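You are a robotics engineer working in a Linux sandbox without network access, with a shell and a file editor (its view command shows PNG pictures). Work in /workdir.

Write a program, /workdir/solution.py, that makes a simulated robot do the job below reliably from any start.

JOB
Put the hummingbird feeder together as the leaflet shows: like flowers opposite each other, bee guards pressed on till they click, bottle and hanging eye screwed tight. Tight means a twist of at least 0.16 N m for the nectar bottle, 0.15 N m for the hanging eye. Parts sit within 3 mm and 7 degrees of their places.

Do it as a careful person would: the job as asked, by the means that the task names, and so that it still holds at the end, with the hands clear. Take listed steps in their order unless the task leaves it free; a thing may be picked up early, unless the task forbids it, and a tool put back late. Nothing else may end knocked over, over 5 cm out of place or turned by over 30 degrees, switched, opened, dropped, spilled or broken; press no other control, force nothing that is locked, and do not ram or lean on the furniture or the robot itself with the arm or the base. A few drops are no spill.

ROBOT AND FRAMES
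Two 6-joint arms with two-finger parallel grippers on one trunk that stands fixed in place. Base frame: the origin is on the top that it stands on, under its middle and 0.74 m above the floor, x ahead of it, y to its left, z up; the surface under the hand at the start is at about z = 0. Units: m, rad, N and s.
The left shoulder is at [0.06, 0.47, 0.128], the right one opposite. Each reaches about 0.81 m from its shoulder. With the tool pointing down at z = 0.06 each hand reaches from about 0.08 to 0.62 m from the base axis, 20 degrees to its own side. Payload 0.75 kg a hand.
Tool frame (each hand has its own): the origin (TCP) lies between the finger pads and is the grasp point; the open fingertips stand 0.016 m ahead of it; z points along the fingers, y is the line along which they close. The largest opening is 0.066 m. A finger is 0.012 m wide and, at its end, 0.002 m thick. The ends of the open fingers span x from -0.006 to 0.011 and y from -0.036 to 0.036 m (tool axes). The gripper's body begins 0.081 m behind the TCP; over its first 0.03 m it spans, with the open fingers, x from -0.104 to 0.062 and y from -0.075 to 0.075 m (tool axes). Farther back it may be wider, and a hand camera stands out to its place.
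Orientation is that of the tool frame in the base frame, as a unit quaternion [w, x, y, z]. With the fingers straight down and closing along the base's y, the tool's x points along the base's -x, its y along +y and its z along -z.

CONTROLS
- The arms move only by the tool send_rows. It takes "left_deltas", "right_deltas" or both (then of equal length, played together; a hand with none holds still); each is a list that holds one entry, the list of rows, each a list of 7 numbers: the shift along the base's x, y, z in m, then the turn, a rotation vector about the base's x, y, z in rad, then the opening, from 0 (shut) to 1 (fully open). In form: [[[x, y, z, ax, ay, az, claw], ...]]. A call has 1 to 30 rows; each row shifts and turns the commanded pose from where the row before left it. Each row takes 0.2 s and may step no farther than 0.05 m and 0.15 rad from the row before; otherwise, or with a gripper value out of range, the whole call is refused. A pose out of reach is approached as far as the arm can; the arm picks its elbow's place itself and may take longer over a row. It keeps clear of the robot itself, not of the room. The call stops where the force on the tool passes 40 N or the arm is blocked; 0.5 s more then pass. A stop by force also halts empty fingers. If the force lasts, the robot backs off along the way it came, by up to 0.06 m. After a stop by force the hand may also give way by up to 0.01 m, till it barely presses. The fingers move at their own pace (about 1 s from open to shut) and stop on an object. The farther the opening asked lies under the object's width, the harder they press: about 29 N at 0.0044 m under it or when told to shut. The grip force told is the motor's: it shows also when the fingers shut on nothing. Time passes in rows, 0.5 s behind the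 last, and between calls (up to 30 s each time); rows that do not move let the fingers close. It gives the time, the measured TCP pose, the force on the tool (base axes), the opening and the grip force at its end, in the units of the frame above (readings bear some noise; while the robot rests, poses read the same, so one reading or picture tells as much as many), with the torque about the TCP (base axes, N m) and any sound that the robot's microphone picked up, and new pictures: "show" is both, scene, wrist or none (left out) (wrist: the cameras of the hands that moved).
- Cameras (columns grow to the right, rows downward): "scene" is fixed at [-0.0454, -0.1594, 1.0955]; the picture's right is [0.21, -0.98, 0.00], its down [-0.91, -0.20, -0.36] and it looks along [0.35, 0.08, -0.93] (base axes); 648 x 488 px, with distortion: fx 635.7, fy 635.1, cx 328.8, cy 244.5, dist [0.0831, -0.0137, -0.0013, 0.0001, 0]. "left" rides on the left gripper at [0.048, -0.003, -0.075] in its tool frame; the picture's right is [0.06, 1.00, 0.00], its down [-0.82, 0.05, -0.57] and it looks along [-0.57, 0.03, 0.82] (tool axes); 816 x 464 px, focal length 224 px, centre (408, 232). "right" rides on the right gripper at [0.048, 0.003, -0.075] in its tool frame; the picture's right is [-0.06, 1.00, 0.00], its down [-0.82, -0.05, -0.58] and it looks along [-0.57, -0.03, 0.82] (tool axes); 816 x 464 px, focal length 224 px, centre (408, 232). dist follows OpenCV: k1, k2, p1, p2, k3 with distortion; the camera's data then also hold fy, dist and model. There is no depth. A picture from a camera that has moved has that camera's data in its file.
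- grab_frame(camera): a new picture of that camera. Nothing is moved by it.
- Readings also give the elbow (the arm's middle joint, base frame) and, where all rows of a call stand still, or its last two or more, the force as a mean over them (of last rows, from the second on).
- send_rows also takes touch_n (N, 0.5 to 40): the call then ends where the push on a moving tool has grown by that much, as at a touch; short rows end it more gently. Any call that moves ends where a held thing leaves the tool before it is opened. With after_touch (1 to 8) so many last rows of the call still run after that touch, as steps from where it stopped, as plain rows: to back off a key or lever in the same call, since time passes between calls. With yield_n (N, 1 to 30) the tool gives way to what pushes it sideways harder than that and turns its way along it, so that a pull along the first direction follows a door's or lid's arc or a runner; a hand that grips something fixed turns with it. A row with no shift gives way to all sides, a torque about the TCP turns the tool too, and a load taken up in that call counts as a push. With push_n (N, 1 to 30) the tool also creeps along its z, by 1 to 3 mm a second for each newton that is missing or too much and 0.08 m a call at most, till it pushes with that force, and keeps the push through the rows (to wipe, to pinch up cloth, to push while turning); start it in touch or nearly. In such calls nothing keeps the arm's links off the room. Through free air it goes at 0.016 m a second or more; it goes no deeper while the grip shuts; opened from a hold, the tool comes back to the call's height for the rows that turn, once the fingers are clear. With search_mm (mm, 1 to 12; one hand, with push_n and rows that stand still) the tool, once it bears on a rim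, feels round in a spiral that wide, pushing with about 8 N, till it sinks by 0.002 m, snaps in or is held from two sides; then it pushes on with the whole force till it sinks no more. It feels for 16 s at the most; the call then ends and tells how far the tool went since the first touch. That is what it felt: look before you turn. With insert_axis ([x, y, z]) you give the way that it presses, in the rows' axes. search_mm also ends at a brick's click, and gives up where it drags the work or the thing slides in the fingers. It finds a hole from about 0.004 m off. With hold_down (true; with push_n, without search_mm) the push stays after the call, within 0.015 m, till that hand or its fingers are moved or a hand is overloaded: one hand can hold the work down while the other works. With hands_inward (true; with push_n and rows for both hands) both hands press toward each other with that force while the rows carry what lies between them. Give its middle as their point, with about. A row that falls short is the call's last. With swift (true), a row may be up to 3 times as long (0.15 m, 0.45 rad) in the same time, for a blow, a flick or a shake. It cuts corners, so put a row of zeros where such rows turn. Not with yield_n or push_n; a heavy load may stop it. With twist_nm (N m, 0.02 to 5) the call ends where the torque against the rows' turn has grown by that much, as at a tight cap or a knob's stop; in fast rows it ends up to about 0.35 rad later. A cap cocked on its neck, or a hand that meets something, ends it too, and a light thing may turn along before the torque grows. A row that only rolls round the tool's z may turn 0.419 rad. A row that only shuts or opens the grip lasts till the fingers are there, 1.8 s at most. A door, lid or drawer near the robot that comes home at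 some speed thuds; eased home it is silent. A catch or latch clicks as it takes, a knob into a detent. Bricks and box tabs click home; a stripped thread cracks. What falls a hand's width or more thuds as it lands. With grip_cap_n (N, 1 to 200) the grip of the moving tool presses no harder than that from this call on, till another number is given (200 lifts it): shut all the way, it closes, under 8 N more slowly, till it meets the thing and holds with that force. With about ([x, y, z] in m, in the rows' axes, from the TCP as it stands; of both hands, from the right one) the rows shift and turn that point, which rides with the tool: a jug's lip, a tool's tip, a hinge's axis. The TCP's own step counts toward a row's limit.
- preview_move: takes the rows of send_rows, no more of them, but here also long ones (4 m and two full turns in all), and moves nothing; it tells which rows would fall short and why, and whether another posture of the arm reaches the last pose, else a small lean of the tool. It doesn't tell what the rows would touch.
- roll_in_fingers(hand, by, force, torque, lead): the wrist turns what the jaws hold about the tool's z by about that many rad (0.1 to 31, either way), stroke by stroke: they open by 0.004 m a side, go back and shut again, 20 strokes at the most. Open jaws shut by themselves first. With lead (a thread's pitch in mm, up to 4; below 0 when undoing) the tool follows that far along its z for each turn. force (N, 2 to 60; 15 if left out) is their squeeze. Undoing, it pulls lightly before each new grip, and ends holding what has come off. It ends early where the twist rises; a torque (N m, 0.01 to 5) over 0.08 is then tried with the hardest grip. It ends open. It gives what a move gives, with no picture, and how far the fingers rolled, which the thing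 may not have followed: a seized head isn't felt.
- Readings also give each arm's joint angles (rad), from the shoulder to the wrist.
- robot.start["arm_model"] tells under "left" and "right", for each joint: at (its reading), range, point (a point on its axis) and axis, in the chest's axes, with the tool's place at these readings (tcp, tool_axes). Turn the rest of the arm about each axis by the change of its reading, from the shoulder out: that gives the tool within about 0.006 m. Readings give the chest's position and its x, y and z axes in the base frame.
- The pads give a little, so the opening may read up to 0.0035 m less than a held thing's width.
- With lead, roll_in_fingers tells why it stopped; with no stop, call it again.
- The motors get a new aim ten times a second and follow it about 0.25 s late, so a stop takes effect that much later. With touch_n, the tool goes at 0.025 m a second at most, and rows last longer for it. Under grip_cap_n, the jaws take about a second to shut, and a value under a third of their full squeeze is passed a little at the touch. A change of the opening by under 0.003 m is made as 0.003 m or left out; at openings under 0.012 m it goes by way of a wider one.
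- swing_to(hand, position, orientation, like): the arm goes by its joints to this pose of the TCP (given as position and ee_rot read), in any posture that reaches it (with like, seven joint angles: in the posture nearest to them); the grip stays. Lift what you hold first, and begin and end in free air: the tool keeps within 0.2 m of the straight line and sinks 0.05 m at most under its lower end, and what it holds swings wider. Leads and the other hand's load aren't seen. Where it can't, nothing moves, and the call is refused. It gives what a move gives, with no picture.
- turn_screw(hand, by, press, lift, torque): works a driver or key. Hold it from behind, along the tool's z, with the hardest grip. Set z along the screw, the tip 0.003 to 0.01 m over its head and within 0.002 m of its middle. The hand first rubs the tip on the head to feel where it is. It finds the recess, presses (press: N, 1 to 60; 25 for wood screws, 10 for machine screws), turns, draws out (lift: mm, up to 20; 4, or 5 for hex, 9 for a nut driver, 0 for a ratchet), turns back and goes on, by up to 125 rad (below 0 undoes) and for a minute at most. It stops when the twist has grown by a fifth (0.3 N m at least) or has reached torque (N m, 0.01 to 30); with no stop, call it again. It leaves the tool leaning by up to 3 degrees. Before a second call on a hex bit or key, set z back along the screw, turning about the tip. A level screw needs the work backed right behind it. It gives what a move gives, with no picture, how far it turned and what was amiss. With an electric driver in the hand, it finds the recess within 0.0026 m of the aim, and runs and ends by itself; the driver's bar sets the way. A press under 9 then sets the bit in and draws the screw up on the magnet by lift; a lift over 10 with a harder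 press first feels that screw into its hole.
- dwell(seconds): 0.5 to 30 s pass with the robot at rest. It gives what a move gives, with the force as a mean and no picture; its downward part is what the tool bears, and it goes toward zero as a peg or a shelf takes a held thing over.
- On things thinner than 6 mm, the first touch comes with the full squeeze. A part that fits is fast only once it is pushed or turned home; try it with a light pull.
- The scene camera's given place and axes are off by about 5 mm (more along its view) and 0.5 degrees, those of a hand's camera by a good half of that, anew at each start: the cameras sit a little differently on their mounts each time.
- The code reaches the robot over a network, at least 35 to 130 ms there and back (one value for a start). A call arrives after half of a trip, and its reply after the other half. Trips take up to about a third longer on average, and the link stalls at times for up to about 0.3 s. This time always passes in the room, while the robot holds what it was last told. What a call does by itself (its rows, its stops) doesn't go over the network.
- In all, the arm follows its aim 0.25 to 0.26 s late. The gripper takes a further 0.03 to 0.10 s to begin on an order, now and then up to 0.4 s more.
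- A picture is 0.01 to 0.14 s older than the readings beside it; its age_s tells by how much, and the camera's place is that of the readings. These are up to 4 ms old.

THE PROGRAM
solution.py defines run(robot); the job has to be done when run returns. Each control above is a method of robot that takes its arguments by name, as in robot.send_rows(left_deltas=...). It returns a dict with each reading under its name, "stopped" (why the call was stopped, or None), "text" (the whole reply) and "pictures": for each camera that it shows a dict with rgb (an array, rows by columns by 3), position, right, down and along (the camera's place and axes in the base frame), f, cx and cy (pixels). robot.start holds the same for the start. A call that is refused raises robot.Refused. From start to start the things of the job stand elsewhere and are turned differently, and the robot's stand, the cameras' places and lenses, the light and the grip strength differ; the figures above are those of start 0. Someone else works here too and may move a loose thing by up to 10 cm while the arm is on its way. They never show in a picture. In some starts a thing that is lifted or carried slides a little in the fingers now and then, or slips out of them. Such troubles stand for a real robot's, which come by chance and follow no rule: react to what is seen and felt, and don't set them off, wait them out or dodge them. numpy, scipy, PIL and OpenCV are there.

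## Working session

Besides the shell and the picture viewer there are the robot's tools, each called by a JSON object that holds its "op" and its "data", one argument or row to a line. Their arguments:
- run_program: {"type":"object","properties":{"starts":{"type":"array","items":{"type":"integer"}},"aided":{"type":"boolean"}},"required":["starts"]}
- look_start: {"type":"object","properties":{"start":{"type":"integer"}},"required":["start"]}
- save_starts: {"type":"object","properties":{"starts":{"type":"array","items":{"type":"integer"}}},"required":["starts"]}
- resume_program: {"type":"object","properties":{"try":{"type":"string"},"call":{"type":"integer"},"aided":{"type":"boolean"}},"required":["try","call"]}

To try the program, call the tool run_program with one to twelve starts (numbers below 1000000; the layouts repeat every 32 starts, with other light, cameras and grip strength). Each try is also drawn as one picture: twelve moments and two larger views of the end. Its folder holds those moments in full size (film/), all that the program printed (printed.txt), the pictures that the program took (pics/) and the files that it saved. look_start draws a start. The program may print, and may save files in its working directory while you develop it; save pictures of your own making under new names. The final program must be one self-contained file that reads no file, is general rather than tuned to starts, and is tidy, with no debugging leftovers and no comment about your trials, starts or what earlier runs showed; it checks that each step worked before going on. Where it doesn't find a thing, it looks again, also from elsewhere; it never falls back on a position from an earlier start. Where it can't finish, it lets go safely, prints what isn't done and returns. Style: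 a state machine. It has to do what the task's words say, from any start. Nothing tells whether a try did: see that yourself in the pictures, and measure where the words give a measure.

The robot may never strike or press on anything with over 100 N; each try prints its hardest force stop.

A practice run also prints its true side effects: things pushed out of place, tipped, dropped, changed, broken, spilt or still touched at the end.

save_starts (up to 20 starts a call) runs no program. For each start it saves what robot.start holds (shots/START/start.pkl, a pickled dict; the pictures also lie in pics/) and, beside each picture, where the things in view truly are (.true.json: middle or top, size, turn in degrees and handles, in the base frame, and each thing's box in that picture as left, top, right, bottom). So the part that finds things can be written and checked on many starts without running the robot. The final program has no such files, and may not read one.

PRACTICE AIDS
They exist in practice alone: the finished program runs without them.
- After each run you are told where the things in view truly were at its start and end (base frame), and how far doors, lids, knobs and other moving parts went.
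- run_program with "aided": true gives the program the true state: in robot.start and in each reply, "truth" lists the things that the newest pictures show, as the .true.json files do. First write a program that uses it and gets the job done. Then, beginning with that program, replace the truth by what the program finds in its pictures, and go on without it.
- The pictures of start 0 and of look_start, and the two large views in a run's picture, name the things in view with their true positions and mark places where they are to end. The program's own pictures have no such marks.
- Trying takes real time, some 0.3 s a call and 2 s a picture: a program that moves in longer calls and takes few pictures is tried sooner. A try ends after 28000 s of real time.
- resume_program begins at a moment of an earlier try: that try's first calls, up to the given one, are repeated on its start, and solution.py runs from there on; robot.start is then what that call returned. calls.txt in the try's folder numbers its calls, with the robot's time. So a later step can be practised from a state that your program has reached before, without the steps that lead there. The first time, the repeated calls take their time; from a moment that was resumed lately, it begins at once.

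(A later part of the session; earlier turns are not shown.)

View /workdir/tmp/a.png

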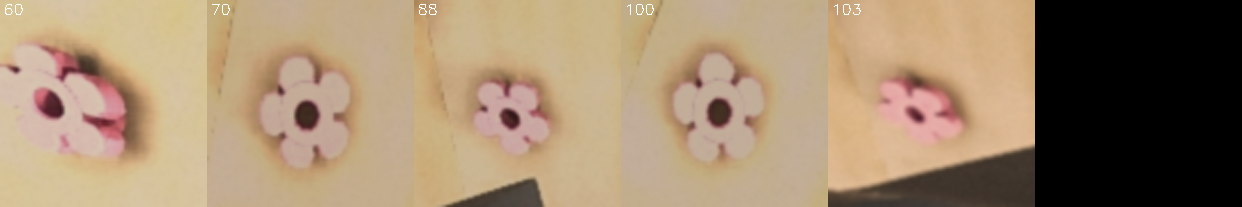

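```bash
cd /workdir; ls; wc -l src/*; cat dev/q.py; cat src/20_vision.py
```

```text
dev
pics
runs
shots
solution.py
src
start0
tmp
   100 src/10_geometry.py
   224 src/20_vision.py
    73 src/30_parts.py
   123 src/32_kinds.py
    55 src/35_room.py
   333 src/40_arm.py
   256 src/45_finding.py
   105 src/50_calibration.py
   300 src/55_scene.py
   346 src/60_handling.py
   362 src/70_mounting.py
   113 src/80_machine.py
  2390 total
from lib import *
sc,d,shot=load_run('033_start207'); ns=[n for n in sorted(d['SHOTS']) if n<330]
P=PINK_FLOWER.resting(np.array([.068,-.09]),UPRIGHT); ims=[]
for n in ns:
    v=shot(n).view(); w=sc.without_fixtures(v); pts=carry(P,PINK_FLOWER.hull)
    s0,s1=v.read(v.hidden,pts)[1].mean(),w.read(w.hidden,pts)[1].mean()
    if s0>.5:
        f=max((fit_resting(w,PINK_FLOWER,P@frame(axes=about_z(a))) for a in every(3)/5),key=lambda f:f.merit)
        c=v.project(P[:3,3]); print(n,'seen %.2f %.2f fit %.2f/%d steep %.2f'%(s0,s1,f.agreement,f.points,unit(v.camera[:3,3]-P[:3,3])[2]),v.sample(v.project(carry(P,circle(.012,.012,count=10)))[None]).mean(axis=1).round())
        if 45<c[0]<770 and 45<c[1]<415:
            im=v.rgb[int(c[1])-45:int(c[1])+45,int(c[0])-45:int(c[0])+45].clip(0,255).astype(np.uint8)[:,:,::-1]; im=cv2.resize(im,None,fx=2.3,fy=2.3,interpolation=cv2.INTER_CUBIC); cv2.putText(im,str(n),(3,14),0,.5,(255,255,255),1); ims.append(im)
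ims=ims[:18]
while len(ims)%6: ims.append(ims[0]*0)
cv2.imwrite('../tmp/a.png',np.vstack([np.hstack(ims[i:i+6]) for i in range(0,len(ims),6)]))


# ------------------------------------------------------------------ vision

WOOD = np.array([190.0, 157.0, 116.0], np.float32)


def ramp(value, low, high):
    return np.clip((value - low) / (high - low), 0.0, 1.0)


def tints(rgb):
    r, g, b = rgb[..., 0], rgb[..., 1], rgb[..., 2]
    return (r - g) / (r + g + 12), (g - b) / (g + b + 12), rgb.max(axis=-1)


def likeness(colour, rgb):
    """How much (0 to 1) white-balanced pixels look like the named colour."""
    warm, sallow, bright = tints(rgb)
    if colour == "red":
        return ramp(warm - 0.5 * np.abs(sallow), 0.13, 0.33)
    if colour == "green":
        return ramp(warm, 0.02, -0.14)
    if colour == "yellow":
        return ramp(sallow - 0.7 * np.abs(warm), 0.17, 0.33)
    if colour == "pink":
        return ramp(sallow, 0.02, -0.04) * ramp(warm, 0.55, 0.42) * ramp(warm, 0.05, 0.15)
    if colour == "ivory":
        return ramp(np.abs(sallow), 0.115, 0.06) * ramp(np.abs(warm - 0.06), 0.25, 0.12) * ramp(bright, 70, 110)
    if colour == "white":
        return ramp(np.abs(warm) + np.abs(sallow), 0.17, 0.08) * ramp(bright, 70, 110)
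    if colour == "glossy red":
        glare = ramp(sallow - 0.15 * warm, 0.05, 0.02) * ramp(bright, 175, 205) * ramp(warm, 0.0, 0.03)
        return np.maximum(likeness("red", rgb), glare)
    if colour == "glass":
        return np.maximum(ramp(np.abs(sallow), 0.13, 0.05) * ramp(bright, 70, 110), likeness("red", rgb))
    if colour == "dark":
        return ramp(bright, 150, 90)
    if colour == "dim":
        return ramp(bright, 150, 90) * ramp(warm, -0.12, -0.02) * ramp(warm, 0.4, 0.25)
    if colour == "black":
        grey = ramp(np.abs(warm) + np.abs(sallow), 0.24, 0.12)
        return np.maximum(ramp(bright, 115, 75) * grey, ramp(bright, 60, 42))
    return ramp(np.abs(warm - 0.09) + np.abs(sallow - 0.15), 0.2, 0.12)


class Shape:
    """A part as its colour, convex solids that make its outline, and rims of dark holes (underneath if at z = 0)."""

    def __init__(self, colour, solids, holes=()):
        self.colour, self.solids, self.holes = colour, solids, holes


def circle(radius, z, centre=(0.0, 0.0), count=48):
    a = np.linspace(0, 2 * math.pi, count, endpoint=False)
    return np.stack([centre[0] + radius * np.cos(a), centre[1] + radius * np.sin(a), np.full(count, z)], axis=1)


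def lathe(profile, centre=(0.0, 0.0), count=48):
    return np.vstack([circle(radius, z, centre, count) for radius, z in profile])


class View:
    """One picture with the camera's pose, white-balanced on the table's wood."""

    def __init__(self, picture, camera):
        self.camera, self.focal = camera, picture["f"]
        self.middle = np.array([picture["cx"], picture["cy"]]) - 0.5
        rgb = np.asarray(picture["rgb"], np.float32)
        self.size = np.array(rgb.shape[1::-1])
        self.rgb = cv2.GaussianBlur(rgb, (0, 0), 0.6) * (WOOD / self.wood_in(rgb))
        self.hidden = np.zeros(rgb.shape[:2], np.uint8)

    def wood_in(self, rgb):
        v, u = np.mgrid[2:rgb.shape[0]:6, 2:rgb.shape[1]:6]
        pixels, spots = rgb[v, u].reshape(-1, 3), self.on_level(np.stack([u.ravel(), v.ravel()], 1), 0.0)
        warm, sallow, bright = tints(pixels)
        keep = ((np.abs(spots[:, 0] - 0.3) < 0.35) & (np.abs(spots[:, 1]) < 0.55) & (bright > 75)
                & (np.abs(warm - 0.06) < 0.14) & (sallow > -0.06) & (sallow < 0.35))
        return np.median(pixels[keep], axis=0) if keep.sum() > 200 else WOOD

    def project(self, points):
        local = (np.asarray(points) - self.camera[:3, 3]) @ self.camera[:3, :3]
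        return self.focal * local[..., :2] / np.maximum(local[..., 2:], 0.004) + self.middle

    def rays(self, pixels):
        flat = (np.asarray(pixels, float) - self.middle) / self.focal
        return np.concatenate([flat, np.ones(flat.shape[:-1] + (1,))], axis=-1) @ self.camera[:3, :3].T

    def on_level(self, pixels, z):
        rays = self.rays(pixels)
        return self.camera[:3, 3] + rays * (z - self.camera[2, 3]) / np.minimum(rays[..., 2:], -1e-6)

    def sample(self, pixels, image=None):
        grid = pixels.astype(np.float32)
        return cv2.remap(self.rgb if image is None else image, grid[..., 0], grid[..., 1], cv2.INTER_LINEAR,
                         borderMode=cv2.BORDER_REPLICATE)

    def marked(self, mask, pixels):
        """Whether pixels lie in the mask or outside of the picture."""
        whole = np.round(pixels).astype(int)
        inside = np.clip(whole, 0, self.size - 1)
        return (mask[inside[..., 1], inside[..., 0]] > 0) | (whole != inside).any(axis=-1)

    def read(self, image, points):
        """An image's values at these points, and whether each is in plain and steep enough view."""
        pixels = self.project(points)
        whole = np.clip(np.round(pixels).astype(int), 0, self.size - 1)
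        offset = points - self.camera[:3, 3]
        steep = np.hypot(offset[..., 0], offset[..., 1]) < -1.5 * offset[..., 2]
        ahead = offset @ self.camera[:3, 2] > 0.02
        return image[whole[..., 1], whole[..., 0]], steep & ahead & ~self.marked(self.hidden, pixels)

    def outline_of(self, solids, pose):
        mask = np.zeros_like(self.hidden)
        for solid in solids:
            points = carry(pose, solid)
            points = points[(points - self.camera[:3, 3]) @ self.camera[:3, 2] > 0.004]
            if len(points):
                hull = cv2.convexHull(np.clip(self.project(points), -4000, 4000).astype(np.float32))
                cv2.fillConvexPoly(mask, np.round(hull[:, 0] * 16).astype(np.int32), 1, shift=4)
        return mask

    def without(self, solids, pose, margin=2, spared=()):
        """The same view with these solids hidden."""
        view = copy.copy(self)
        mask = cv2.dilate(self.outline_of(solids, pose), np.ones((2 * margin + 1,) * 2, np.uint8))
        view.hidden = self.hidden | (mask & ~self.outline_of(spared, pose))
        return view

    def contour(self, shape, pose):
        """Visible points of the shape's outline and hole rims, their normals in the picture, and which are rims."""
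        mask = self.outline_of(shape.solids, pose)
        height = carry(inverse(pose), self.camera[:3, 3])[2]
        facing = [hole for hole in shape.holes if (height - hole[0, 2] if hole[0, 2] else -height) > 0.02]
        points, normals, rims = [], [], []
        for solid, is_rim in [(s, False) for s in shape.solids] + [(hole, True) for hole in facing]:
            flat = np.clip(self.project(carry(pose, solid)), -4000, 4000)
            corner = cv2.convexHull(flat.astype(np.float32), returnPoints=False)[:, 0]
            after = np.roll(corner, -1)
            sides = flat[after] - flat[corner]
            lengths = np.linalg.norm(sides, axis=1) + 1e-9
            ends = np.cumsum(lengths)
            marks = np.linspace(0, ends[-1], int(np.clip(ends[-1] / 2.5, 10, 200)), endpoint=False)
            side = np.searchsorted(ends, marks, side="right")
            share = (1 - (ends[side] - marks) / lengths[side])[:, None]
            point = solid[corner[side]] * (1 - share) + solid[after[side]] * share
            normal = sides[side][:, ::-1] * [1, -1] / lengths[side, None]
            where = self.project(carry(pose, point))
            normal *= np.sign(np.sum(normal * (where - flat[corner].mean(axis=0)), axis=1))[:, None]
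            seen = ~(self.marked(self.hidden, where + 2 * normal) | self.marked(self.hidden, where - 2 * normal))
            if not is_rim:
                seen &= ~self.marked(mask, where + 1.8 * normal)
            points.append(point[seen])
            normals.append(normal[seen])
            rims.append(np.full(seen.sum(), is_rim))
        return np.vstack(points), np.vstack(normals), np.concatenate(rims)

    def edges(self, colour, where, normals, rims, reach):
        """How far along the normals the picture's edges lie, and whether one was found."""
        span = 5
        steps = np.arange(-2 * reach - span - 2, 2 * reach + span + 3) / 2
        line = where[:, None] + steps[:, None] * normals[:, None]
        rgb = self.sample(line)
        like, light = likeness(colour, rgb), np.log(rgb.max(axis=-1) + 15)
        signal = np.where(rims[:, None], -1.6 * light, like)
        total = np.cumsum(np.pad(signal, ((0, 0), (1, 0))), axis=1)
        k = np.arange(span + 2, len(steps) - span - 2)
        drop = (total[:, k] - total[:, k - span] - total[:, k + span + 1] + total[:, k + 1]) / span
        drop = np.where(rims[:, None], drop * like[:, k + span], drop)
        blocked = self.marked(self.hidden, line)
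        drop *= ~(blocked[:, k - span] | blocked[:, k + span])
        best = np.argmax(drop * np.exp(-0.5 * (steps[k] / (1.2 * reach)) ** 2), axis=1)
        rows = np.arange(len(where))
        found, centre = drop[rows, best] > 0.25, k[best]
        window = rgb[rows[:, None], centre[:, None] + np.arange(-span, span + 1)]
        inner, outer = window[:, :2].mean(axis=1), window[:, -2:].mean(axis=1)
        contrast = np.sum((inner - outer) ** 2, axis=1)
        mix = np.clip(np.einsum("nsc,nc->ns", window - outer[:, None], inner - outer) / (contrast[:, None] + 1), 0, 1)
        return steps[centre] + (mix.sum(axis=1) - span - 0.5) / 2, found & (contrast > 150)


class Fit:
    """A pose with the share of the visible contour that agrees with it, and how much of it was visible."""

    def __init__(self, pose, agreement=0.0, points=0, spread=None):
        self.pose, self.agreement, self.points, self.spread = pose, agreement, points, spread

    @property
    def merit(self):
        return self.agreement * math.sqrt(self.points)

    def good(self, agreement=0.55, points=16):
        return self.agreement >= agreement and self.points >= points


def fit(view, shape, guess, doubt, reaches=(8, 4, 2, 2), axes=np.eye(3)):
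    """Moves a shape onto the picture's edges. doubt: sigmas of the guess's shift and turn along these axes."""
    pose, own = guess, np.kron(np.eye(2), guess[:3, :3].T @ axes)
    weight = own @ np.diag(1 / np.square(doubt)) @ own.T
    for reach in reaches:
        points, normals, rims = view.contour(shape, pose)
        if len(points) < 6:
            return Fit(guess)
        where = view.project(carry(pose, points))
        offsets, found = view.edges(shape.colour, where, normals, rims, reach)
        if found.sum() < 5:
            return Fit(guess, 0.0, len(points))
        target = (where + offsets[:, None] * normals)[found]
        model, normal = points[found], normals[found]
        for scale in (reach, reach / 2, reach / 3):
            now = view.project(carry(pose, model))
            miss = np.sum((target - now) * normal, axis=1)
            moves = [*np.eye(3), *(np.cross(axis, model) for axis in np.eye(3))]
            slope = np.stack([np.sum((view.project(carry(pose, model + 1e-5 * m)) - now) * normal, axis=1) / 1e-5
                              for m in moves], axis=1)
            trust = 0.5 / (1 + (miss / scale) ** 2) ** 2
            back = inverse(pose) @ guess
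            gain = slope.T @ (slope * trust[:, None]) + weight
            pull = slope.T @ (trust * miss) + weight @ np.r_[back[:3, 3], turn_of(back[:3, :3])]
            change = np.linalg.solve(gain, pull)
            pose = pose @ frame(change[:3], turn(change[3:]))
    miss = np.sum((target - view.project(carry(pose, model))) * normal, axis=1)
    return Fit(pose, float(np.sum(np.abs(miss) < 1.2)) / len(points), len(points), np.linalg.inv(gain))
```

```bash
cd /workdir; cat src/32_kinds.py src/45_finding.py; cat dev/sv2.py; cat dev/lib.py
```

```text
TIP = np.array([0.0034, 0.0, 0.0152])


def every(count, first=0.0):
    return first + np.arange(count) * 2 * math.pi / count


class Grip:
    """Where the pads take a part (mm): its width there, the heights on it, and how far behind the fingertips."""

    def __init__(self, width, force, heights, depth, spins=None, aside=0.0, on_axis=False):
        self.width, self.force, self.spins = width * MM, force, spins
        self.spots = [np.array([0.0, y, z]) * MM for z in heights for y in sorted({aside, -aside})]
        self.pad = TIP * [not on_axis, 0, 1] - UP * depth * MM
        self.opening = min(self.width + 0.018, FULL_OPENING)

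    def grasps(self, pose, lean):
        """Poses of the hand in the part's axes that close level."""
        spins = every(24, heading(pose[2, :2])) if self.spins is None else self.spins
        return [frame(about_z(spin) @ spot, hand_axes(spin, lean)) @ frame(-self.pad)
                for spot in self.spots for spin in spins if abs(pose[2, :3] @ about_z(spin)[:, 1]) < 0.2]


class Kind:
    """A sort of part: its looks and grips, upright and lying, and the room it takes (discs of height and radius, mm).

    It may be let go at a tilt of up to slack and still stand; from its head it is turned to the tilt halfway.
    """

    def __init__(self, name, count, shape, discs, grip, lying_grip=None, lying_shape=None, studs=(),
                 slack=0.0, halfway=1.53):
        self.name, self.count, self.shape, self.grip = name, count, shape, grip
        self.slack, self.halfway = slack, halfway
        self.lying_shape, self.lying_grip = lying_shape or shape, lying_grip or grip
        self.discs = np.array([[0, 0, z * MM, r * MM] for z, r in discs] + list(studs))
        self.radius, self.middle = self.discs[:, 3].max(), UP * self.discs[:, 2].max() / 2
        self.hull = np.vstack([circle(r, z, (x, y), 8 if r < 0.05 else 16) for x, y, z, r in self.discs])
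        rims = [circle(r, z, (x, y)) for x, y, z, r in self.discs if r > 0.02 or z == 0]
        self.skin = np.vstack(self.lying_shape.solids + rims)

    def shape_at(self, pose):
        return self.shape if pose[2, 2] > 0.9 else self.lying_shape

    def cylinders(self, pose):
        lean = norm(pose[:2, 2])
        return [(x, y, radius, z + radius * lean)
                for (x, y, z), radius in zip(carry(pose, self.discs[:, :3]), self.discs[:, 3])]

    def resting(self, place, axes):
        """The pose with these axes that touches the table, with the part's middle over place."""
        return frame([*(place[:2] - axes[:2] @ self.middle), -(self.skin @ axes[2]).min()], axes)


FEEDER_BASE = Kind("base", 1, BASE, [(0, 70), (11, 76), (34, 72), (47, 23.5)], Grip(47, 40, [43], 6),
                   studs=[[*spout[:2], SPOUT_TOP, 0.004] for spout in SPOUTS])
PERCH_RING = Kind("perch ring", 1, RING, [(0, 78), (3, 100), (12, 78)],
                  Grip(3.9, 40, [9], 3.5, every(8, math.pi / 8), 76.2))
PINK_FLOWER, WHITE_FLOWER = (Kind(f"{colour} flower", 2, FLOWERS[colour], [(0, 10.5), (12, 18)],
                                  Grip(35, 25, [8.6], 5.6, every(10, math.pi / 2)), halfway=1.25)
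                             for colour in ("pink", "white"))
BEE_GUARD = Kind("bee guard", 4, GUARD, [(0, 7.85), (11, 7.85), (14.5, 4.2)], Grip(15.7, 40, [7], 5), slack=0.28)
NECTAR_BOTTLE = Kind("bottle", 1, CAP,
                     [(0, 18), (17, 23), (48, 29), (70, 29), (91, 29), (112, 29), (122, 23), (141, 3.5)],
                     Grip(58, 40, [100], 14, on_axis=True), Grip(58, 40, [80, 100, 60], 9), WHOLE_BOTTLE)
ANT_MOAT = Kind("ant moat", 1, MOAT, [(0, 23.4), (17.2, 27.7)], Grip(55.4, 15, [16], 10))
HANGING_EYE = Kind("hanging eye", 1, EYE, [(0, 11.4), (11.5, 11.4), (30.7, 17.5), (48, 5)],
                   Grip(22.8, 40, [6.5], 4.5, every(2)), Grip(35, 25, [30.7], 2.5, every(2, math.pi / 2)), slack=0.28)
LOOSE_KINDS = (PERCH_RING, NECTAR_BOTTLE, ANT_MOAT, PINK_FLOWER, WHITE_FLOWER, BEE_GUARD, HANGING_EYE)
ON_SPOUTS = (PINK_FLOWER, WHITE_FLOWER, BEE_GUARD)
STEPS = [(PERCH_RING,), (PINK_FLOWER, WHITE_FLOWER), (BEE_GUARD,), (NECTAR_BOTTLE,), (ANT_MOAT,), (HANGING_EYE,)]
SMALL_KINDS = (*ON_SPOUTS, ANT_MOAT, HANGING_EYE)
RESTS = {PERCH_RING: [UP * RING_SEAT], NECTAR_BOTTLE: [UP * (BOTTLE_SEAT + 0.009)], ANT_MOAT: [UP * MOAT_SEAT],
         HANGING_EYE: [UP * (EYE_SEAT + 0.004)], BEE_GUARD: [spout + UP * GUARD_REST for spout in SPOUTS],
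         **dict.fromkeys((PINK_FLOWER, WHITE_FLOWER), [spout + UP * FLOWER_SEAT for spout in SPOUTS])}
FEEDER_GRIP, EYE_RING_GRIP = Grip(58, 40, [134], 14, on_axis=True), Grip(7, 40, [42], 18, every(2), on_axis=True)


class Part:
    """One part; seat is its pose in the base's axes once it is on, and it is fast once that is checked."""

    def __init__(self, kind, pose):
        self.kind, self.pose, self.seat, self.fast = kind, pose, None, False
        self.riders, self.views = [], []

    @property
    def upright(self):
        return self.pose[2, 2] > 0.9

    @property
    def shape(self):
        return self.kind.shape_at(self.pose)

    @property
    def close_shape(self):
        """Its looks in the hand or on the feeder."""
        return CLOSE_EYE if self.kind is HANGING_EYE else self.shape

    @property
    def grip(self):
        if self.kind is HANGING_EYE and self.seat is not None:
            return EYE_RING_GRIP
        if any(rider.kind is NECTAR_BOTTLE for rider in self.riders):
            return FEEDER_GRIP
        return self.kind.grip if self.upright else self.kind.lying_grip

    @property
    def place(self):
        return carry(self.pose, self.kind.middle)[:2]

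    @property
    def whole(self):
        return [self] + self.riders

    @property
    def hull(self):
        return np.vstack([self.kind.hull] + [carry(rider.seat, rider.kind.hull) for rider in self.riders])

    def overlap(self, grasp):
        """How far the hand must back off from a grasp to have its fingertips clear of the part."""
        skin = carry(inverse(grasp), np.vstack([self.kind.skin, self.hull]))
        return TIP[2] - skin[np.hypot(skin[:, 0], skin[:, 1]) < 0.035, 2].min() + 0.012


# ------------------------------------------------------------------ finding

TABLE_X, TABLE_Y = (-0.07, 0.68), (-0.57, 0.57)
ON_TABLE = [0.01, 0.01, 0.001, 0.005, 0.005, 0.2]
NEARLY = [0.004, 0.004, 0.003, 0.005, 0.005, 0.04]
HIGH_UP = [0.01, 0.01, 0.005, 0.005, 0.005, 0.2]
WIDE = (16, 10, 6, 4, 3, 2)
SPINS = every(240)


def table_grid(step, z):
    return np.stack(np.meshgrid(np.arange(*TABLE_X, step), np.arange(*TABLE_Y, step), [z], indexing="ij"), -1)[:, :, 0]


def spread(points, count):
    """So many of the points, as far apart as may be."""
    chosen, apart = [0], np.linalg.norm(points - points[0], axis=1)
    while len(chosen) < min(count, len(points)):
        chosen.append(int(np.argmax(apart)))
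        apart = np.minimum(apart, np.linalg.norm(points - points[chosen[-1]], axis=1))
    return chosen


class Pattern:
    """Points that show a part's colour when it rests in one way, and points around it that do not."""

    def __init__(self, kind, axes, yaws, step, solids=None, lift=0.0):
        self.pose = shifted(kind.resting(np.zeros(2), axes), UP * lift)
        self.kind, self.yaws, self.step, self.colour = kind, yaws, step * MM, kind.shape_at(self.pose).colour
        solids = [carry(self.pose, solid) for solid in solids or kind.shape_at(self.pose).solids]
        inside = np.vstack([solid.mean(axis=0) * (1 - share) + solid * share
                            for solid in solids for share in (0.45, 0.8)])
        self.inside = inside[spread(inside, 40)]
        plan = np.zeros((300, 300), np.uint8)
        for solid in solids:
            cv2.fillConvexPoly(plan, cv2.convexHull(np.round(solid[:, 1::-1] / MM + 150).astype(np.int32)), 1)
        away = cv2.distanceTransform(1 - plan, cv2.DIST_L2, 5) - 4 - 0.25 * np.ptp(inside[:, 2]) / MM
        around = (np.argwhere((away > 0) & (away < 2)) - 150) * MM
        self.around = np.c_[around, np.full(len(around), inside[:, 2].mean())][spread(around, 32)]

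    def proposals(self, view, count=5):
        """The poses at which the picture best matches the pattern."""
        like = likeness(self.colour, view.rgb)
        anchor = self.inside[np.argmin(np.linalg.norm(self.inside - self.inside.mean(axis=0), axis=1))]
        cells = table_grid(self.step, anchor[2]).reshape(-1, 3)
        values, seen = view.read(like, cells)
        cells = cells[seen & (values > 0.4)]
        cells = cells[::1 + len(cells) * len(self.yaws) // 40000]
        if not len(cells):
            return []
        places = np.array([cells - about_z(yaw) @ anchor for yaw in self.yaws])
        scores = 0.0
        for sign, points in ((1, self.inside), (-1, self.around)):
            spun = np.array([points @ about_z(yaw).T for yaw in self.yaws])
            values, seen = view.read(like, places[:, :, None] + spun[:, None])
            scores = scores + sign * np.sum(values * seen, axis=-1) / (seen.sum(axis=-1) + 1.0)
            scores -= 9.0 * (seen.mean(axis=-1) < 0.4)
        poses = []
        while len(poses) < count and scores.max() > 0.35:
            k, cell = np.unravel_index(np.argmax(scores), scores.shape)
            poses.append(on_table(*places[k, cell, :2], self.yaws[k]) @ self.pose)
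            scores[np.linalg.norm(places - places[k, cell], axis=-1) < 1.5 * self.kind.radius] = 0
        return poses


UPRIGHT, LYING, ON_SHOULDER, UPSIDE_DOWN = np.eye(3), about_y(math.pi / 2), about_y(2.33), np.diag([1.0, -1.0, -1.0])
HOLDER_FLOOR = 0.005
BASE_PATTERN = Pattern(FEEDER_BASE, UPRIGHT, [0.0], 5, BASE.solids[:2])
PATTERNS = [Pattern(PERCH_RING, UPRIGHT, every(32), 4),
            Pattern(NECTAR_BOTTLE, LYING, every(24) / 2, 6, GLASS[1:]),
            Pattern(NECTAR_BOTTLE, UPRIGHT, [0.0], 3, CAP.solids[:1], HOLDER_FLOOR),
            Pattern(ANT_MOAT, UPRIGHT, [0.0], 3),
            Pattern(PINK_FLOWER, UPRIGHT, every(5) / 5, 2),
            Pattern(WHITE_FLOWER, UPRIGHT, every(5) / 5, 2),
            Pattern(BEE_GUARD, UPRIGHT, [0.0], 2),
            Pattern(HANGING_EYE, about_y(math.radians(104)) @ about_z(math.pi / 2), every(24), 2),
            Pattern(HANGING_EYE, UPRIGHT, every(12) / 2, 2)]


def around_axis(view, image, pose, points):
    """An image's mean at points of a part, for every turn of SPINS about its axis, and whether all were seen."""
    values, seen = view.read(image, carry(pose, np.array([points @ about_z(spin).T for spin in SPINS])))
    return np.sum(values * seen, axis=1) / np.maximum(seen.sum(axis=1), 1), seen.all(axis=1)


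def spun_to_spouts(view, pose, riders):
    """The base's pose, turned as little as has the spouts' bores and the parts on them where the picture does."""
    light, scores = np.log(view.rgb.max(axis=-1) + 15), 0.15 * np.cos(SPINS)
    for spout in SPOUTS:
        (bore, seen), (rim, whole) = (around_axis(view, light, pose, circle(radius, SPOUT_TOP, spout, 8))
                                      for radius in (0.0006, 0.003))
        scores += np.clip(rim - bore, -0.1, 0.6) * seen * whole
    for rider in riders:
        like, (*_, z, radius) = likeness(rider.shape.colour, view.rgb), rider.kind.discs[1]
        inside, outside = (around_axis(view, like, pose, carry(rider.seat, circle(radius * size, z)))[0]
                           for size in (0.8, 1.2))
        scores += 2 * (inside - outside)
    return pose @ frame(axes=about_z(SPINS[np.argmax(scores)]))


def spun_to_spokes(view, pose):
    spokes = np.vstack([circle(radius, 0.004, count=8) for radius in (0.084, 0.087, 0.09)])
    scores = around_axis(view, 1 - likeness("wood", view.rgb), pose, spokes)[0]
    return pose @ frame(axes=about_z(wrap(SPINS[np.argmax(scores)], math.pi / 4)))


def fit_holes(view, shape, guess, reach):
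    """Shifts a small part across its axis till its holes lie on dark spots; a lone one must be ringed by its colour."""
    light, like = np.log(view.rgb.max(axis=-1) + 15), likeness(shape.colour, view.rgb)
    rims, steps = np.array(shape.holes), np.arange(-reach, reach, 0.0002)
    shifts = np.stack(np.meshgrid(steps, steps, [0.0]), -1).reshape(-1, 1, 3)
    middles = rims.mean(axis=1, keepdims=True)
    lone, best = len(rims) == 1, (NEVER, None)
    for spin in [0.0] if lone else every(6) / len(rims):
        rings = [(middles + (rims - middles) * size).reshape(-1, 3) @ about_z(spin) for size in (0.55, 1.5)]
        inner, outer = (view.project(carry(guess, shifts + ring)) for ring in rings)
        darker = np.clip(view.sample(outer, light) - view.sample(inner, light), 0.0, 1.0)
        darker *= ~view.marked(view.hidden, outer)
        tinted = (view.sample(outer, like) - view.sample(inner, like)) * lone
        scores = np.mean(np.sqrt(darker) * (0.5 + tinted), axis=1)
        k = np.argmax(scores)
        found = Fit(guess @ frame(shifts[k, 0]), np.mean((darker[k] > 0.12) & (tinted[k] > -0.05)), darker.shape[1])
        best = max(best, (scores[k], found), key=lambda option: option[0])
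    return best[1]


def fit_resting(view, kind, guess, reaches=WIDE):
    """Fits a part that rests on the table: its place and heading."""
    shape = kind.shape_at(guess)
    found = fit(view, shape, guess, HIGH_UP if shape is CAP else ON_TABLE, reaches)
    if kind is PERCH_RING:
        found = fit(view, RING, spun_to_spokes(view, found.pose), ON_TABLE, (4, 3, 2))
    spin = turn_of(found.pose[:3, :3] @ guess[:3, :3].T)[2]
    found.pose = frame([*found.pose[:2, 3], guess[2, 3]], about_z(spin) @ guess[:3, :3])
    return found


def band_shows(view, pose):
    """Whether the red band round the bottle's neck, which is plainer than the glass, is where this pose has it."""
    band = np.array([carry(pose, circle(0.0228, z)) for z in np.linspace(0.013, 0.019, 7)])
    facing = np.argsort(np.linalg.norm(band[3] - view.camera[:3, 3], axis=1))[:14]
    return view.sample(view.project(band[:, facing]), likeness("red", view.rgb)).mean(axis=1).max() > 0.5


def fit_close(view, kind, guess, earlier=()):
    """Fits a part from close by; with earlier views, that also shows whether a flower or a guard has fallen over."""
    def resting(axes):
        return fit_resting(view, kind, kind.resting(carry(guess, kind.middle), axes))

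    def sieve_shows(found):
        return kind is BEE_GUARD and fit_holes(view, SIEVE, found.pose, 0.0015).good(0.6)

    def worth(found):
        merit = found.merit + sum(fit(old, kind.shape, found.pose, NEARLY, (4, 3, 2)).merit for old in earlier)
        return merit * (1 + 0.03 * (found is first) + sieve_shows(found))

    first = fit_resting(view, kind, guess)
    if kind.shape_at(guess) is WHOLE_BOTTLE and not first.good(0.5):
        near = fit_resting(view, kind, guess, WIDE[-3:])
        return Fit(near.pose, 0.5, near.points) if band_shows(view, near.pose) else first
    if kind not in ON_SPOUTS or first.pose[2, 2] > 0.9 and sieve_shows(first):
        return first
    ways = [about_z(heading(first.pose[:3, 0])) @ way for way in (UPRIGHT, UPSIDE_DOWN)]
    ways += [about_z(yaw) @ way for way in (LYING, ON_SHOULDER) for yaw in every(12) if kind is BEE_GUARD]
    return max([first, *map(resting, ways)], key=worth)


def sightings(view, kind):
    """Fits of this kind of part wherever a picture seems to show one."""
    guesses = [pose for pattern in PATTERNS if pattern.kind is kind for pose in pattern.proposals(view)]
    guesses += [kind.resting(carry(pose, kind.middle), about_z(math.pi) @ pose[:3, :3])
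                for pose in guesses if kind.shape_at(pose) is WHOLE_BOTTLE]
    return [found for found in (fit_resting(view, kind, guess) for guess in guesses) if found.good(0.4, 10)]


def support(views, part):
    """How far the pictures that should show a part bear it out, and the part as the best of them has it.

    A plain picture from right above outweighs the slanting ones, in which glare may hide the part.
    """
    total, overhead, best = 0.0, NEVER, (0.0, part.pose)
    for view in views:
        seen = view.read(view.hidden, carry(part.pose, part.kind.hull))[1].mean()
        if seen > 0.4:
            found = fit_resting(view, part.kind, part.pose)
            steep = unit(view.camera[:3, 3] - part.pose[:3, 3])[2]
            total += (found.agreement - 0.4) * seen * steep ** 2
            if steep > 0.93 and found.good(0.6):
                overhead = max(overhead, min(found.agreement - 0.55, 0.25) * seen)
            best = max(best, (found.agreement ** 2 * seen * steep, found.pose), key=lambda option: option[0])
    return max(total, overhead), Part(part.kind, best[1])


def find_parts(views, kind, count, room):
    """The likeliest parts of a kind, up to so many, each with the support that the pictures give it."""
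    candidates, parts = [], []
    for found in sorted((found for view in views for found in sightings(view, kind)), key=lambda found: -found.merit):
        part = Part(kind, found.pose)
        known = any(norm(part.place - other.place) < 0.006 and part.pose[:3, 2] @ other.pose[:3, 2] > 0.9
                    for other in candidates)
        if not known and room.margin(part.place[None])[0] > min(kind.radius / 2, 0.012):
            candidates.append(part)
    supported = [support(views, part) for part in candidates[:8 * count + 12]]
    for score, part in sorted(supported, key=lambda option: -option[0]):
        if len(parts) < count and all(norm(part.place - other.place) > kind.radius + 0.01 for _, other in parts):
            parts.append((score, part))
    return parts


def find_lump(views, colour, middle, radius, room):
    """The cells round the waist of the biggest lump near a middle that has this colour in nearly all pictures."""
    cells = middle + np.stack(np.mgrid[-115:116:2, -115:116:2, -36:41:2], axis=-1) * MM
    readings = [view.read(likeness(colour, view.rgb), cells) for view in views]
    filled = sum(values * seen for values, seen in readings) > 0.68 * sum(seen for _, seen in readings) + 0.5
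    filled &= np.linalg.norm((cells - middle)[..., :2], axis=-1) < radius
    filled[filled] = room.gaps(cells[filled]) > 0
    labels = ndimage.label(ndimage.binary_opening(filled))[0]
    lump = labels == 1 + np.argmax(np.bincount(labels.ravel(), minlength=2)[1:])
    waist = np.argmax(ndimage.uniform_filter1d(lump.sum(axis=(0, 1), dtype=float), 5, mode="constant"))
    return cells[lump & (np.abs(np.arange(lump.shape[2]) - waist) <= 3)]


def mosaic(views, z, feature):
    """A feature of the pictures, seen from above at this height and averaged over them, and where any saw it."""
    grid = table_grid(2 * MM, z)
    readings = [view.read(feature(view.rgb), grid) for view in views]
    count = sum(seen.astype(float) for _, seen in readings)
    return grid, sum(values * seen for values, seen in readings) / np.maximum(count, 1), count > 0


def find_leaflet(views):
    """The middle of the leaflet's foot, with its x pointing behind it."""
    grid, white, seen = mosaic(views, 0.0, lambda rgb: likeness("white", rgb))
    evidence, best = (white - 0.4) * seen, (NEVER, None)
    cells = np.stack(np.mgrid[-50:51, -135:136], axis=-1) * 2 * MM
    for yaw in np.radians(np.arange(-12, 13, 2)):
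        behind, aside = np.moveaxis(cells @ about_z(yaw)[:2, :2], -1, 0)
        kernel = np.where((behind > 0) & (np.abs(aside) < 0.21), 1.0, -1.0)
        kernel *= (np.abs(behind) < 0.03) & (np.abs(aside) < 0.26)
        score = cv2.filter2D(evidence, -1, kernel, borderType=cv2.BORDER_CONSTANT)
        cell = np.unravel_index(np.argmax(score), score.shape)
        best = max(best, (score[cell], on_table(*grid[cell][:2], yaw)), key=lambda option: option[0])
    return best[1]


def find_holder(views):
    """The bottle holder shows as a light ring of the table's colour with shade inside and outside of it."""
    grid, light, seen = mosaic(views, 0.017, lambda rgb: np.log(rgb.max(axis=-1) + 15) * likeness("wood", rgb))
    light, score = np.where(seen, light, np.nan), 0.0
    for angle in every(32):
        inner, top, outer = (np.roll(light, np.round(-radius / 2 * about_z(angle)[:2, 0]).astype(int), axis=(0, 1))
                             for radius in (16, 23, 30))
        score = score + np.nan_to_num(np.clip(top - np.maximum(inner, outer), -0.15, 0.15), nan=-0.02)
    return grid[np.unravel_index(np.argmax(score), score.shape)][:2]
from lib import *
import time
for run in sys.argv[1:]:
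    sc,d,shot=load_run(run); ns=sorted(d['SHOTS']); T={}
    first=[n for n in ns[:14] if d['SHOTS'][n]['side']=='left'][:6]+[n for n in ns[:12] if d['SHOTS'][n]['side']=='right'][:6]
    for n in first:
        for o in d['SHOTS'][n]['truth'] or []: T[(o['name'],round(o['centre'][0],2),round(o['centre'][1],2))]=o
    b=[o for o in T.values() if o['name']=='feeder base'][0]; sc.note(sc.base,true_pose(b))
    sc.survey([shot(n).view() for n in first]); out=[]
    for p in sc.parts:
        e=min(norm(p.place-o['centre'][:2]) for o in T.values() if KINDS.get(o['name']) is p.kind)
        if e>.008: out.append((p.kind.name,round(e*1000),p.upright))
    h=[o for o in T.values() if o['name']=='bottle holder'][0]
    print(run,'missing',sc.missing(*LOOSE_KINDS),out,'holder',round(norm(np.array(sc.room.things['holder'][0][:2])-h['centre'][:2])*1000),[p.upright for p in sc.loose(NECTAR_BOTTLE,BEE_GUARD)],flush=True)
import glob,pickle,json,sys
sys.path.insert(0,'/workdir/dev')
from mont import mont
for _f in sorted(glob.glob('/workdir/src/[0-8]*.py')): exec(compile(open(_f).read(),_f,'exec'))
np.set_printoptions(precision=4, suppress=True, linewidth=200)
from scipy.optimize import least_squares
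def campose(p): return frame(p['position'],Rotation.from_matrix(np.array([p['right'],p['down'],p['along']]).T).as_matrix())
def toolpose(r,h):
    w,x,y,z=r[h+'_ee_rot']; return frame(r[h+'_position'],Rotation.from_quat([x,y,z,w]).as_matrix())
def draw(view,items,scale=2,pad=25,box=None):
    im=cv2.resize(np.clip(view.rgb,0,255).astype(np.uint8)[:,:,::-1],None,fx=scale,fy=scale,interpolation=cv2.INTER_CUBIC); U=[]
    for shape,pose in items:
        P,n,r=view.contour(shape,pose); u=view.project(carry(pose,P)); U.append(u)
        for w in u: cv2.circle(im,tuple(np.round((w+.5)*scale*8-4).astype(int)),5,(255,255,0),-1,cv2.LINE_AA,3)
    U=np.vstack(U)
    if box is None:
        if not len(U): return im[:50,:50]
        box=np.r_[np.maximum(U.min(0)-pad,0),U.max(0)+pad]
    b=(np.array(box)*scale).astype(int); return im[b[1]:b[3],b[0]:b[2]]
def sq(im,n=380):
    s=n/max(im.shape[:2]); return cv2.resize(im,None,fx=s,fy=s,interpolation=cv2.INTER_AREA if s<1 else cv2.INTER_CUBIC)
def refine_shape(make,s0,free,views,poses,doubt,reaches=(4,3,2,2),sig=3.0):
    """views with poses; optimise shape params (mm). Correspondences by nearest model vertex pairs."""
    s=dict(s0)
    for reach in reaches:
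        sh=make(s); H=np.zeros((len(free),)*2); g=np.zeros(len(free))
        for i,v in enumerate(views):
            f=fit(v,sh,poses[i],doubt,(reach,2)); poses[i]=f.pose
            if not f.good(0.4): continue
            P,n,r=v.contour(sh,f.pose); u=v.project(carry(f.pose,P)); o,ok=v.edges(sh.colour,u,n,r,reach)
            P,n,u,o=P[ok],n[ok],u[ok],o[ok]
            allv=np.vstack(list(sh.solids)+list(sh.holes)); k=np.argmin(((P[:,None]-allv[None])**2).sum(-1),1)
            J=[]
            for nm in free:
                s2=make(dict(s,**{nm:s[nm]+0.01})); d=(np.vstack(list(s2.solids)+list(s2.holes))-allv)[k]
                J.append(np.sum((v.project(carry(f.pose,P+d))-u)*n,1)/0.01)
            mv=[np.broadcast_to(a,P.shape) for a in np.eye(3)]+[np.cross(a,P) for a in np.eye(3)]
            Jp=np.stack([np.sum((v.project(carry(f.pose,P+1e-5*m))-u)*n,1)/1e-5 for m in mv],1); J=np.stack(J,1)
            w=1/(1+(o/(reach/2))**2)**2
            A=np.linalg.inv(Jp.T@(Jp*w[:,None])+np.diag(1/np.square(doubt))); Bm=J.T@(Jp*w[:,None])
            H+=J.T@(J*w[:,None])-Bm@A@Bm.T; g+=J.T@(w*o)-Bm@A@(Jp.T@(w*o))
        d=np.linalg.solve(H+np.eye(len(free))/sig**2,g+np.array([s0[n]-s[n] for n in free])/sig**2)
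        for nm,x in zip(free,d): s[nm]+=x
    sd=np.sqrt(np.diag(np.linalg.inv(H+np.eye(len(free))/sig**2)))
    print({n:'%.2f+-%.2f'%(s[n],e) for n,e in zip(free,sd)})
    return s
exec(open('/workdir/dev/true.py').read())
class FakeRobot:
    def __init__(s,k): s.start=pickle.load(open(f'/workdir/shots/{k}/start.pkl','rb'))
def true_things(k):
    T=[]
    for c in ('scene','left','right'):
        for o in json.load(open(f'/workdir/shots/{k}/pics/000_{c}.true.json'))['things']:
            if not any(p['name']==o['name'] and p['centre']==o['centre'] for p in T): T.append(o)
    return T
def offline(k):
    sc=Scene(FakeRobot(k)); furnish_scene(sc,true_things(k)); return sc,Handling(sc)
from PIL import Image
def load_run(run):
    k=int(run.split('start')[1])%32; d=pickle.load(open(f'/workdir/runs/{run}/rec.pkl','rb')); sc=Scene(FakeRobot(k))
    for a in sc.arms:
        if a.side in d['CAL']: a.zero,a.seat=d['CAL'][a.side]; a.calibrated=True
    names=sorted((f for f in glob.glob(f'/workdir/runs/{run}/pics/*.png') if not f.split('/')[-1].startswith('000')),key=lambda f:int(f.split('/')[-1].split('_')[0]))
    files=dict(zip(sorted(d['SHOTS']),names)); assert len(names)==len(d['SHOTS']),(len(names),len(d['SHOTS']))
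    def shot(n):
        s=d['SHOTS'][n]; return Shot(sc.left if s['side']=='left' else sc.right,dict(rgb=np.array(Image.open(files[n]).convert('RGB')),f=s['f'],cx=s['cx'],cy=s['cy']),s['q'],s['w'])
    return sc,d,shot
```

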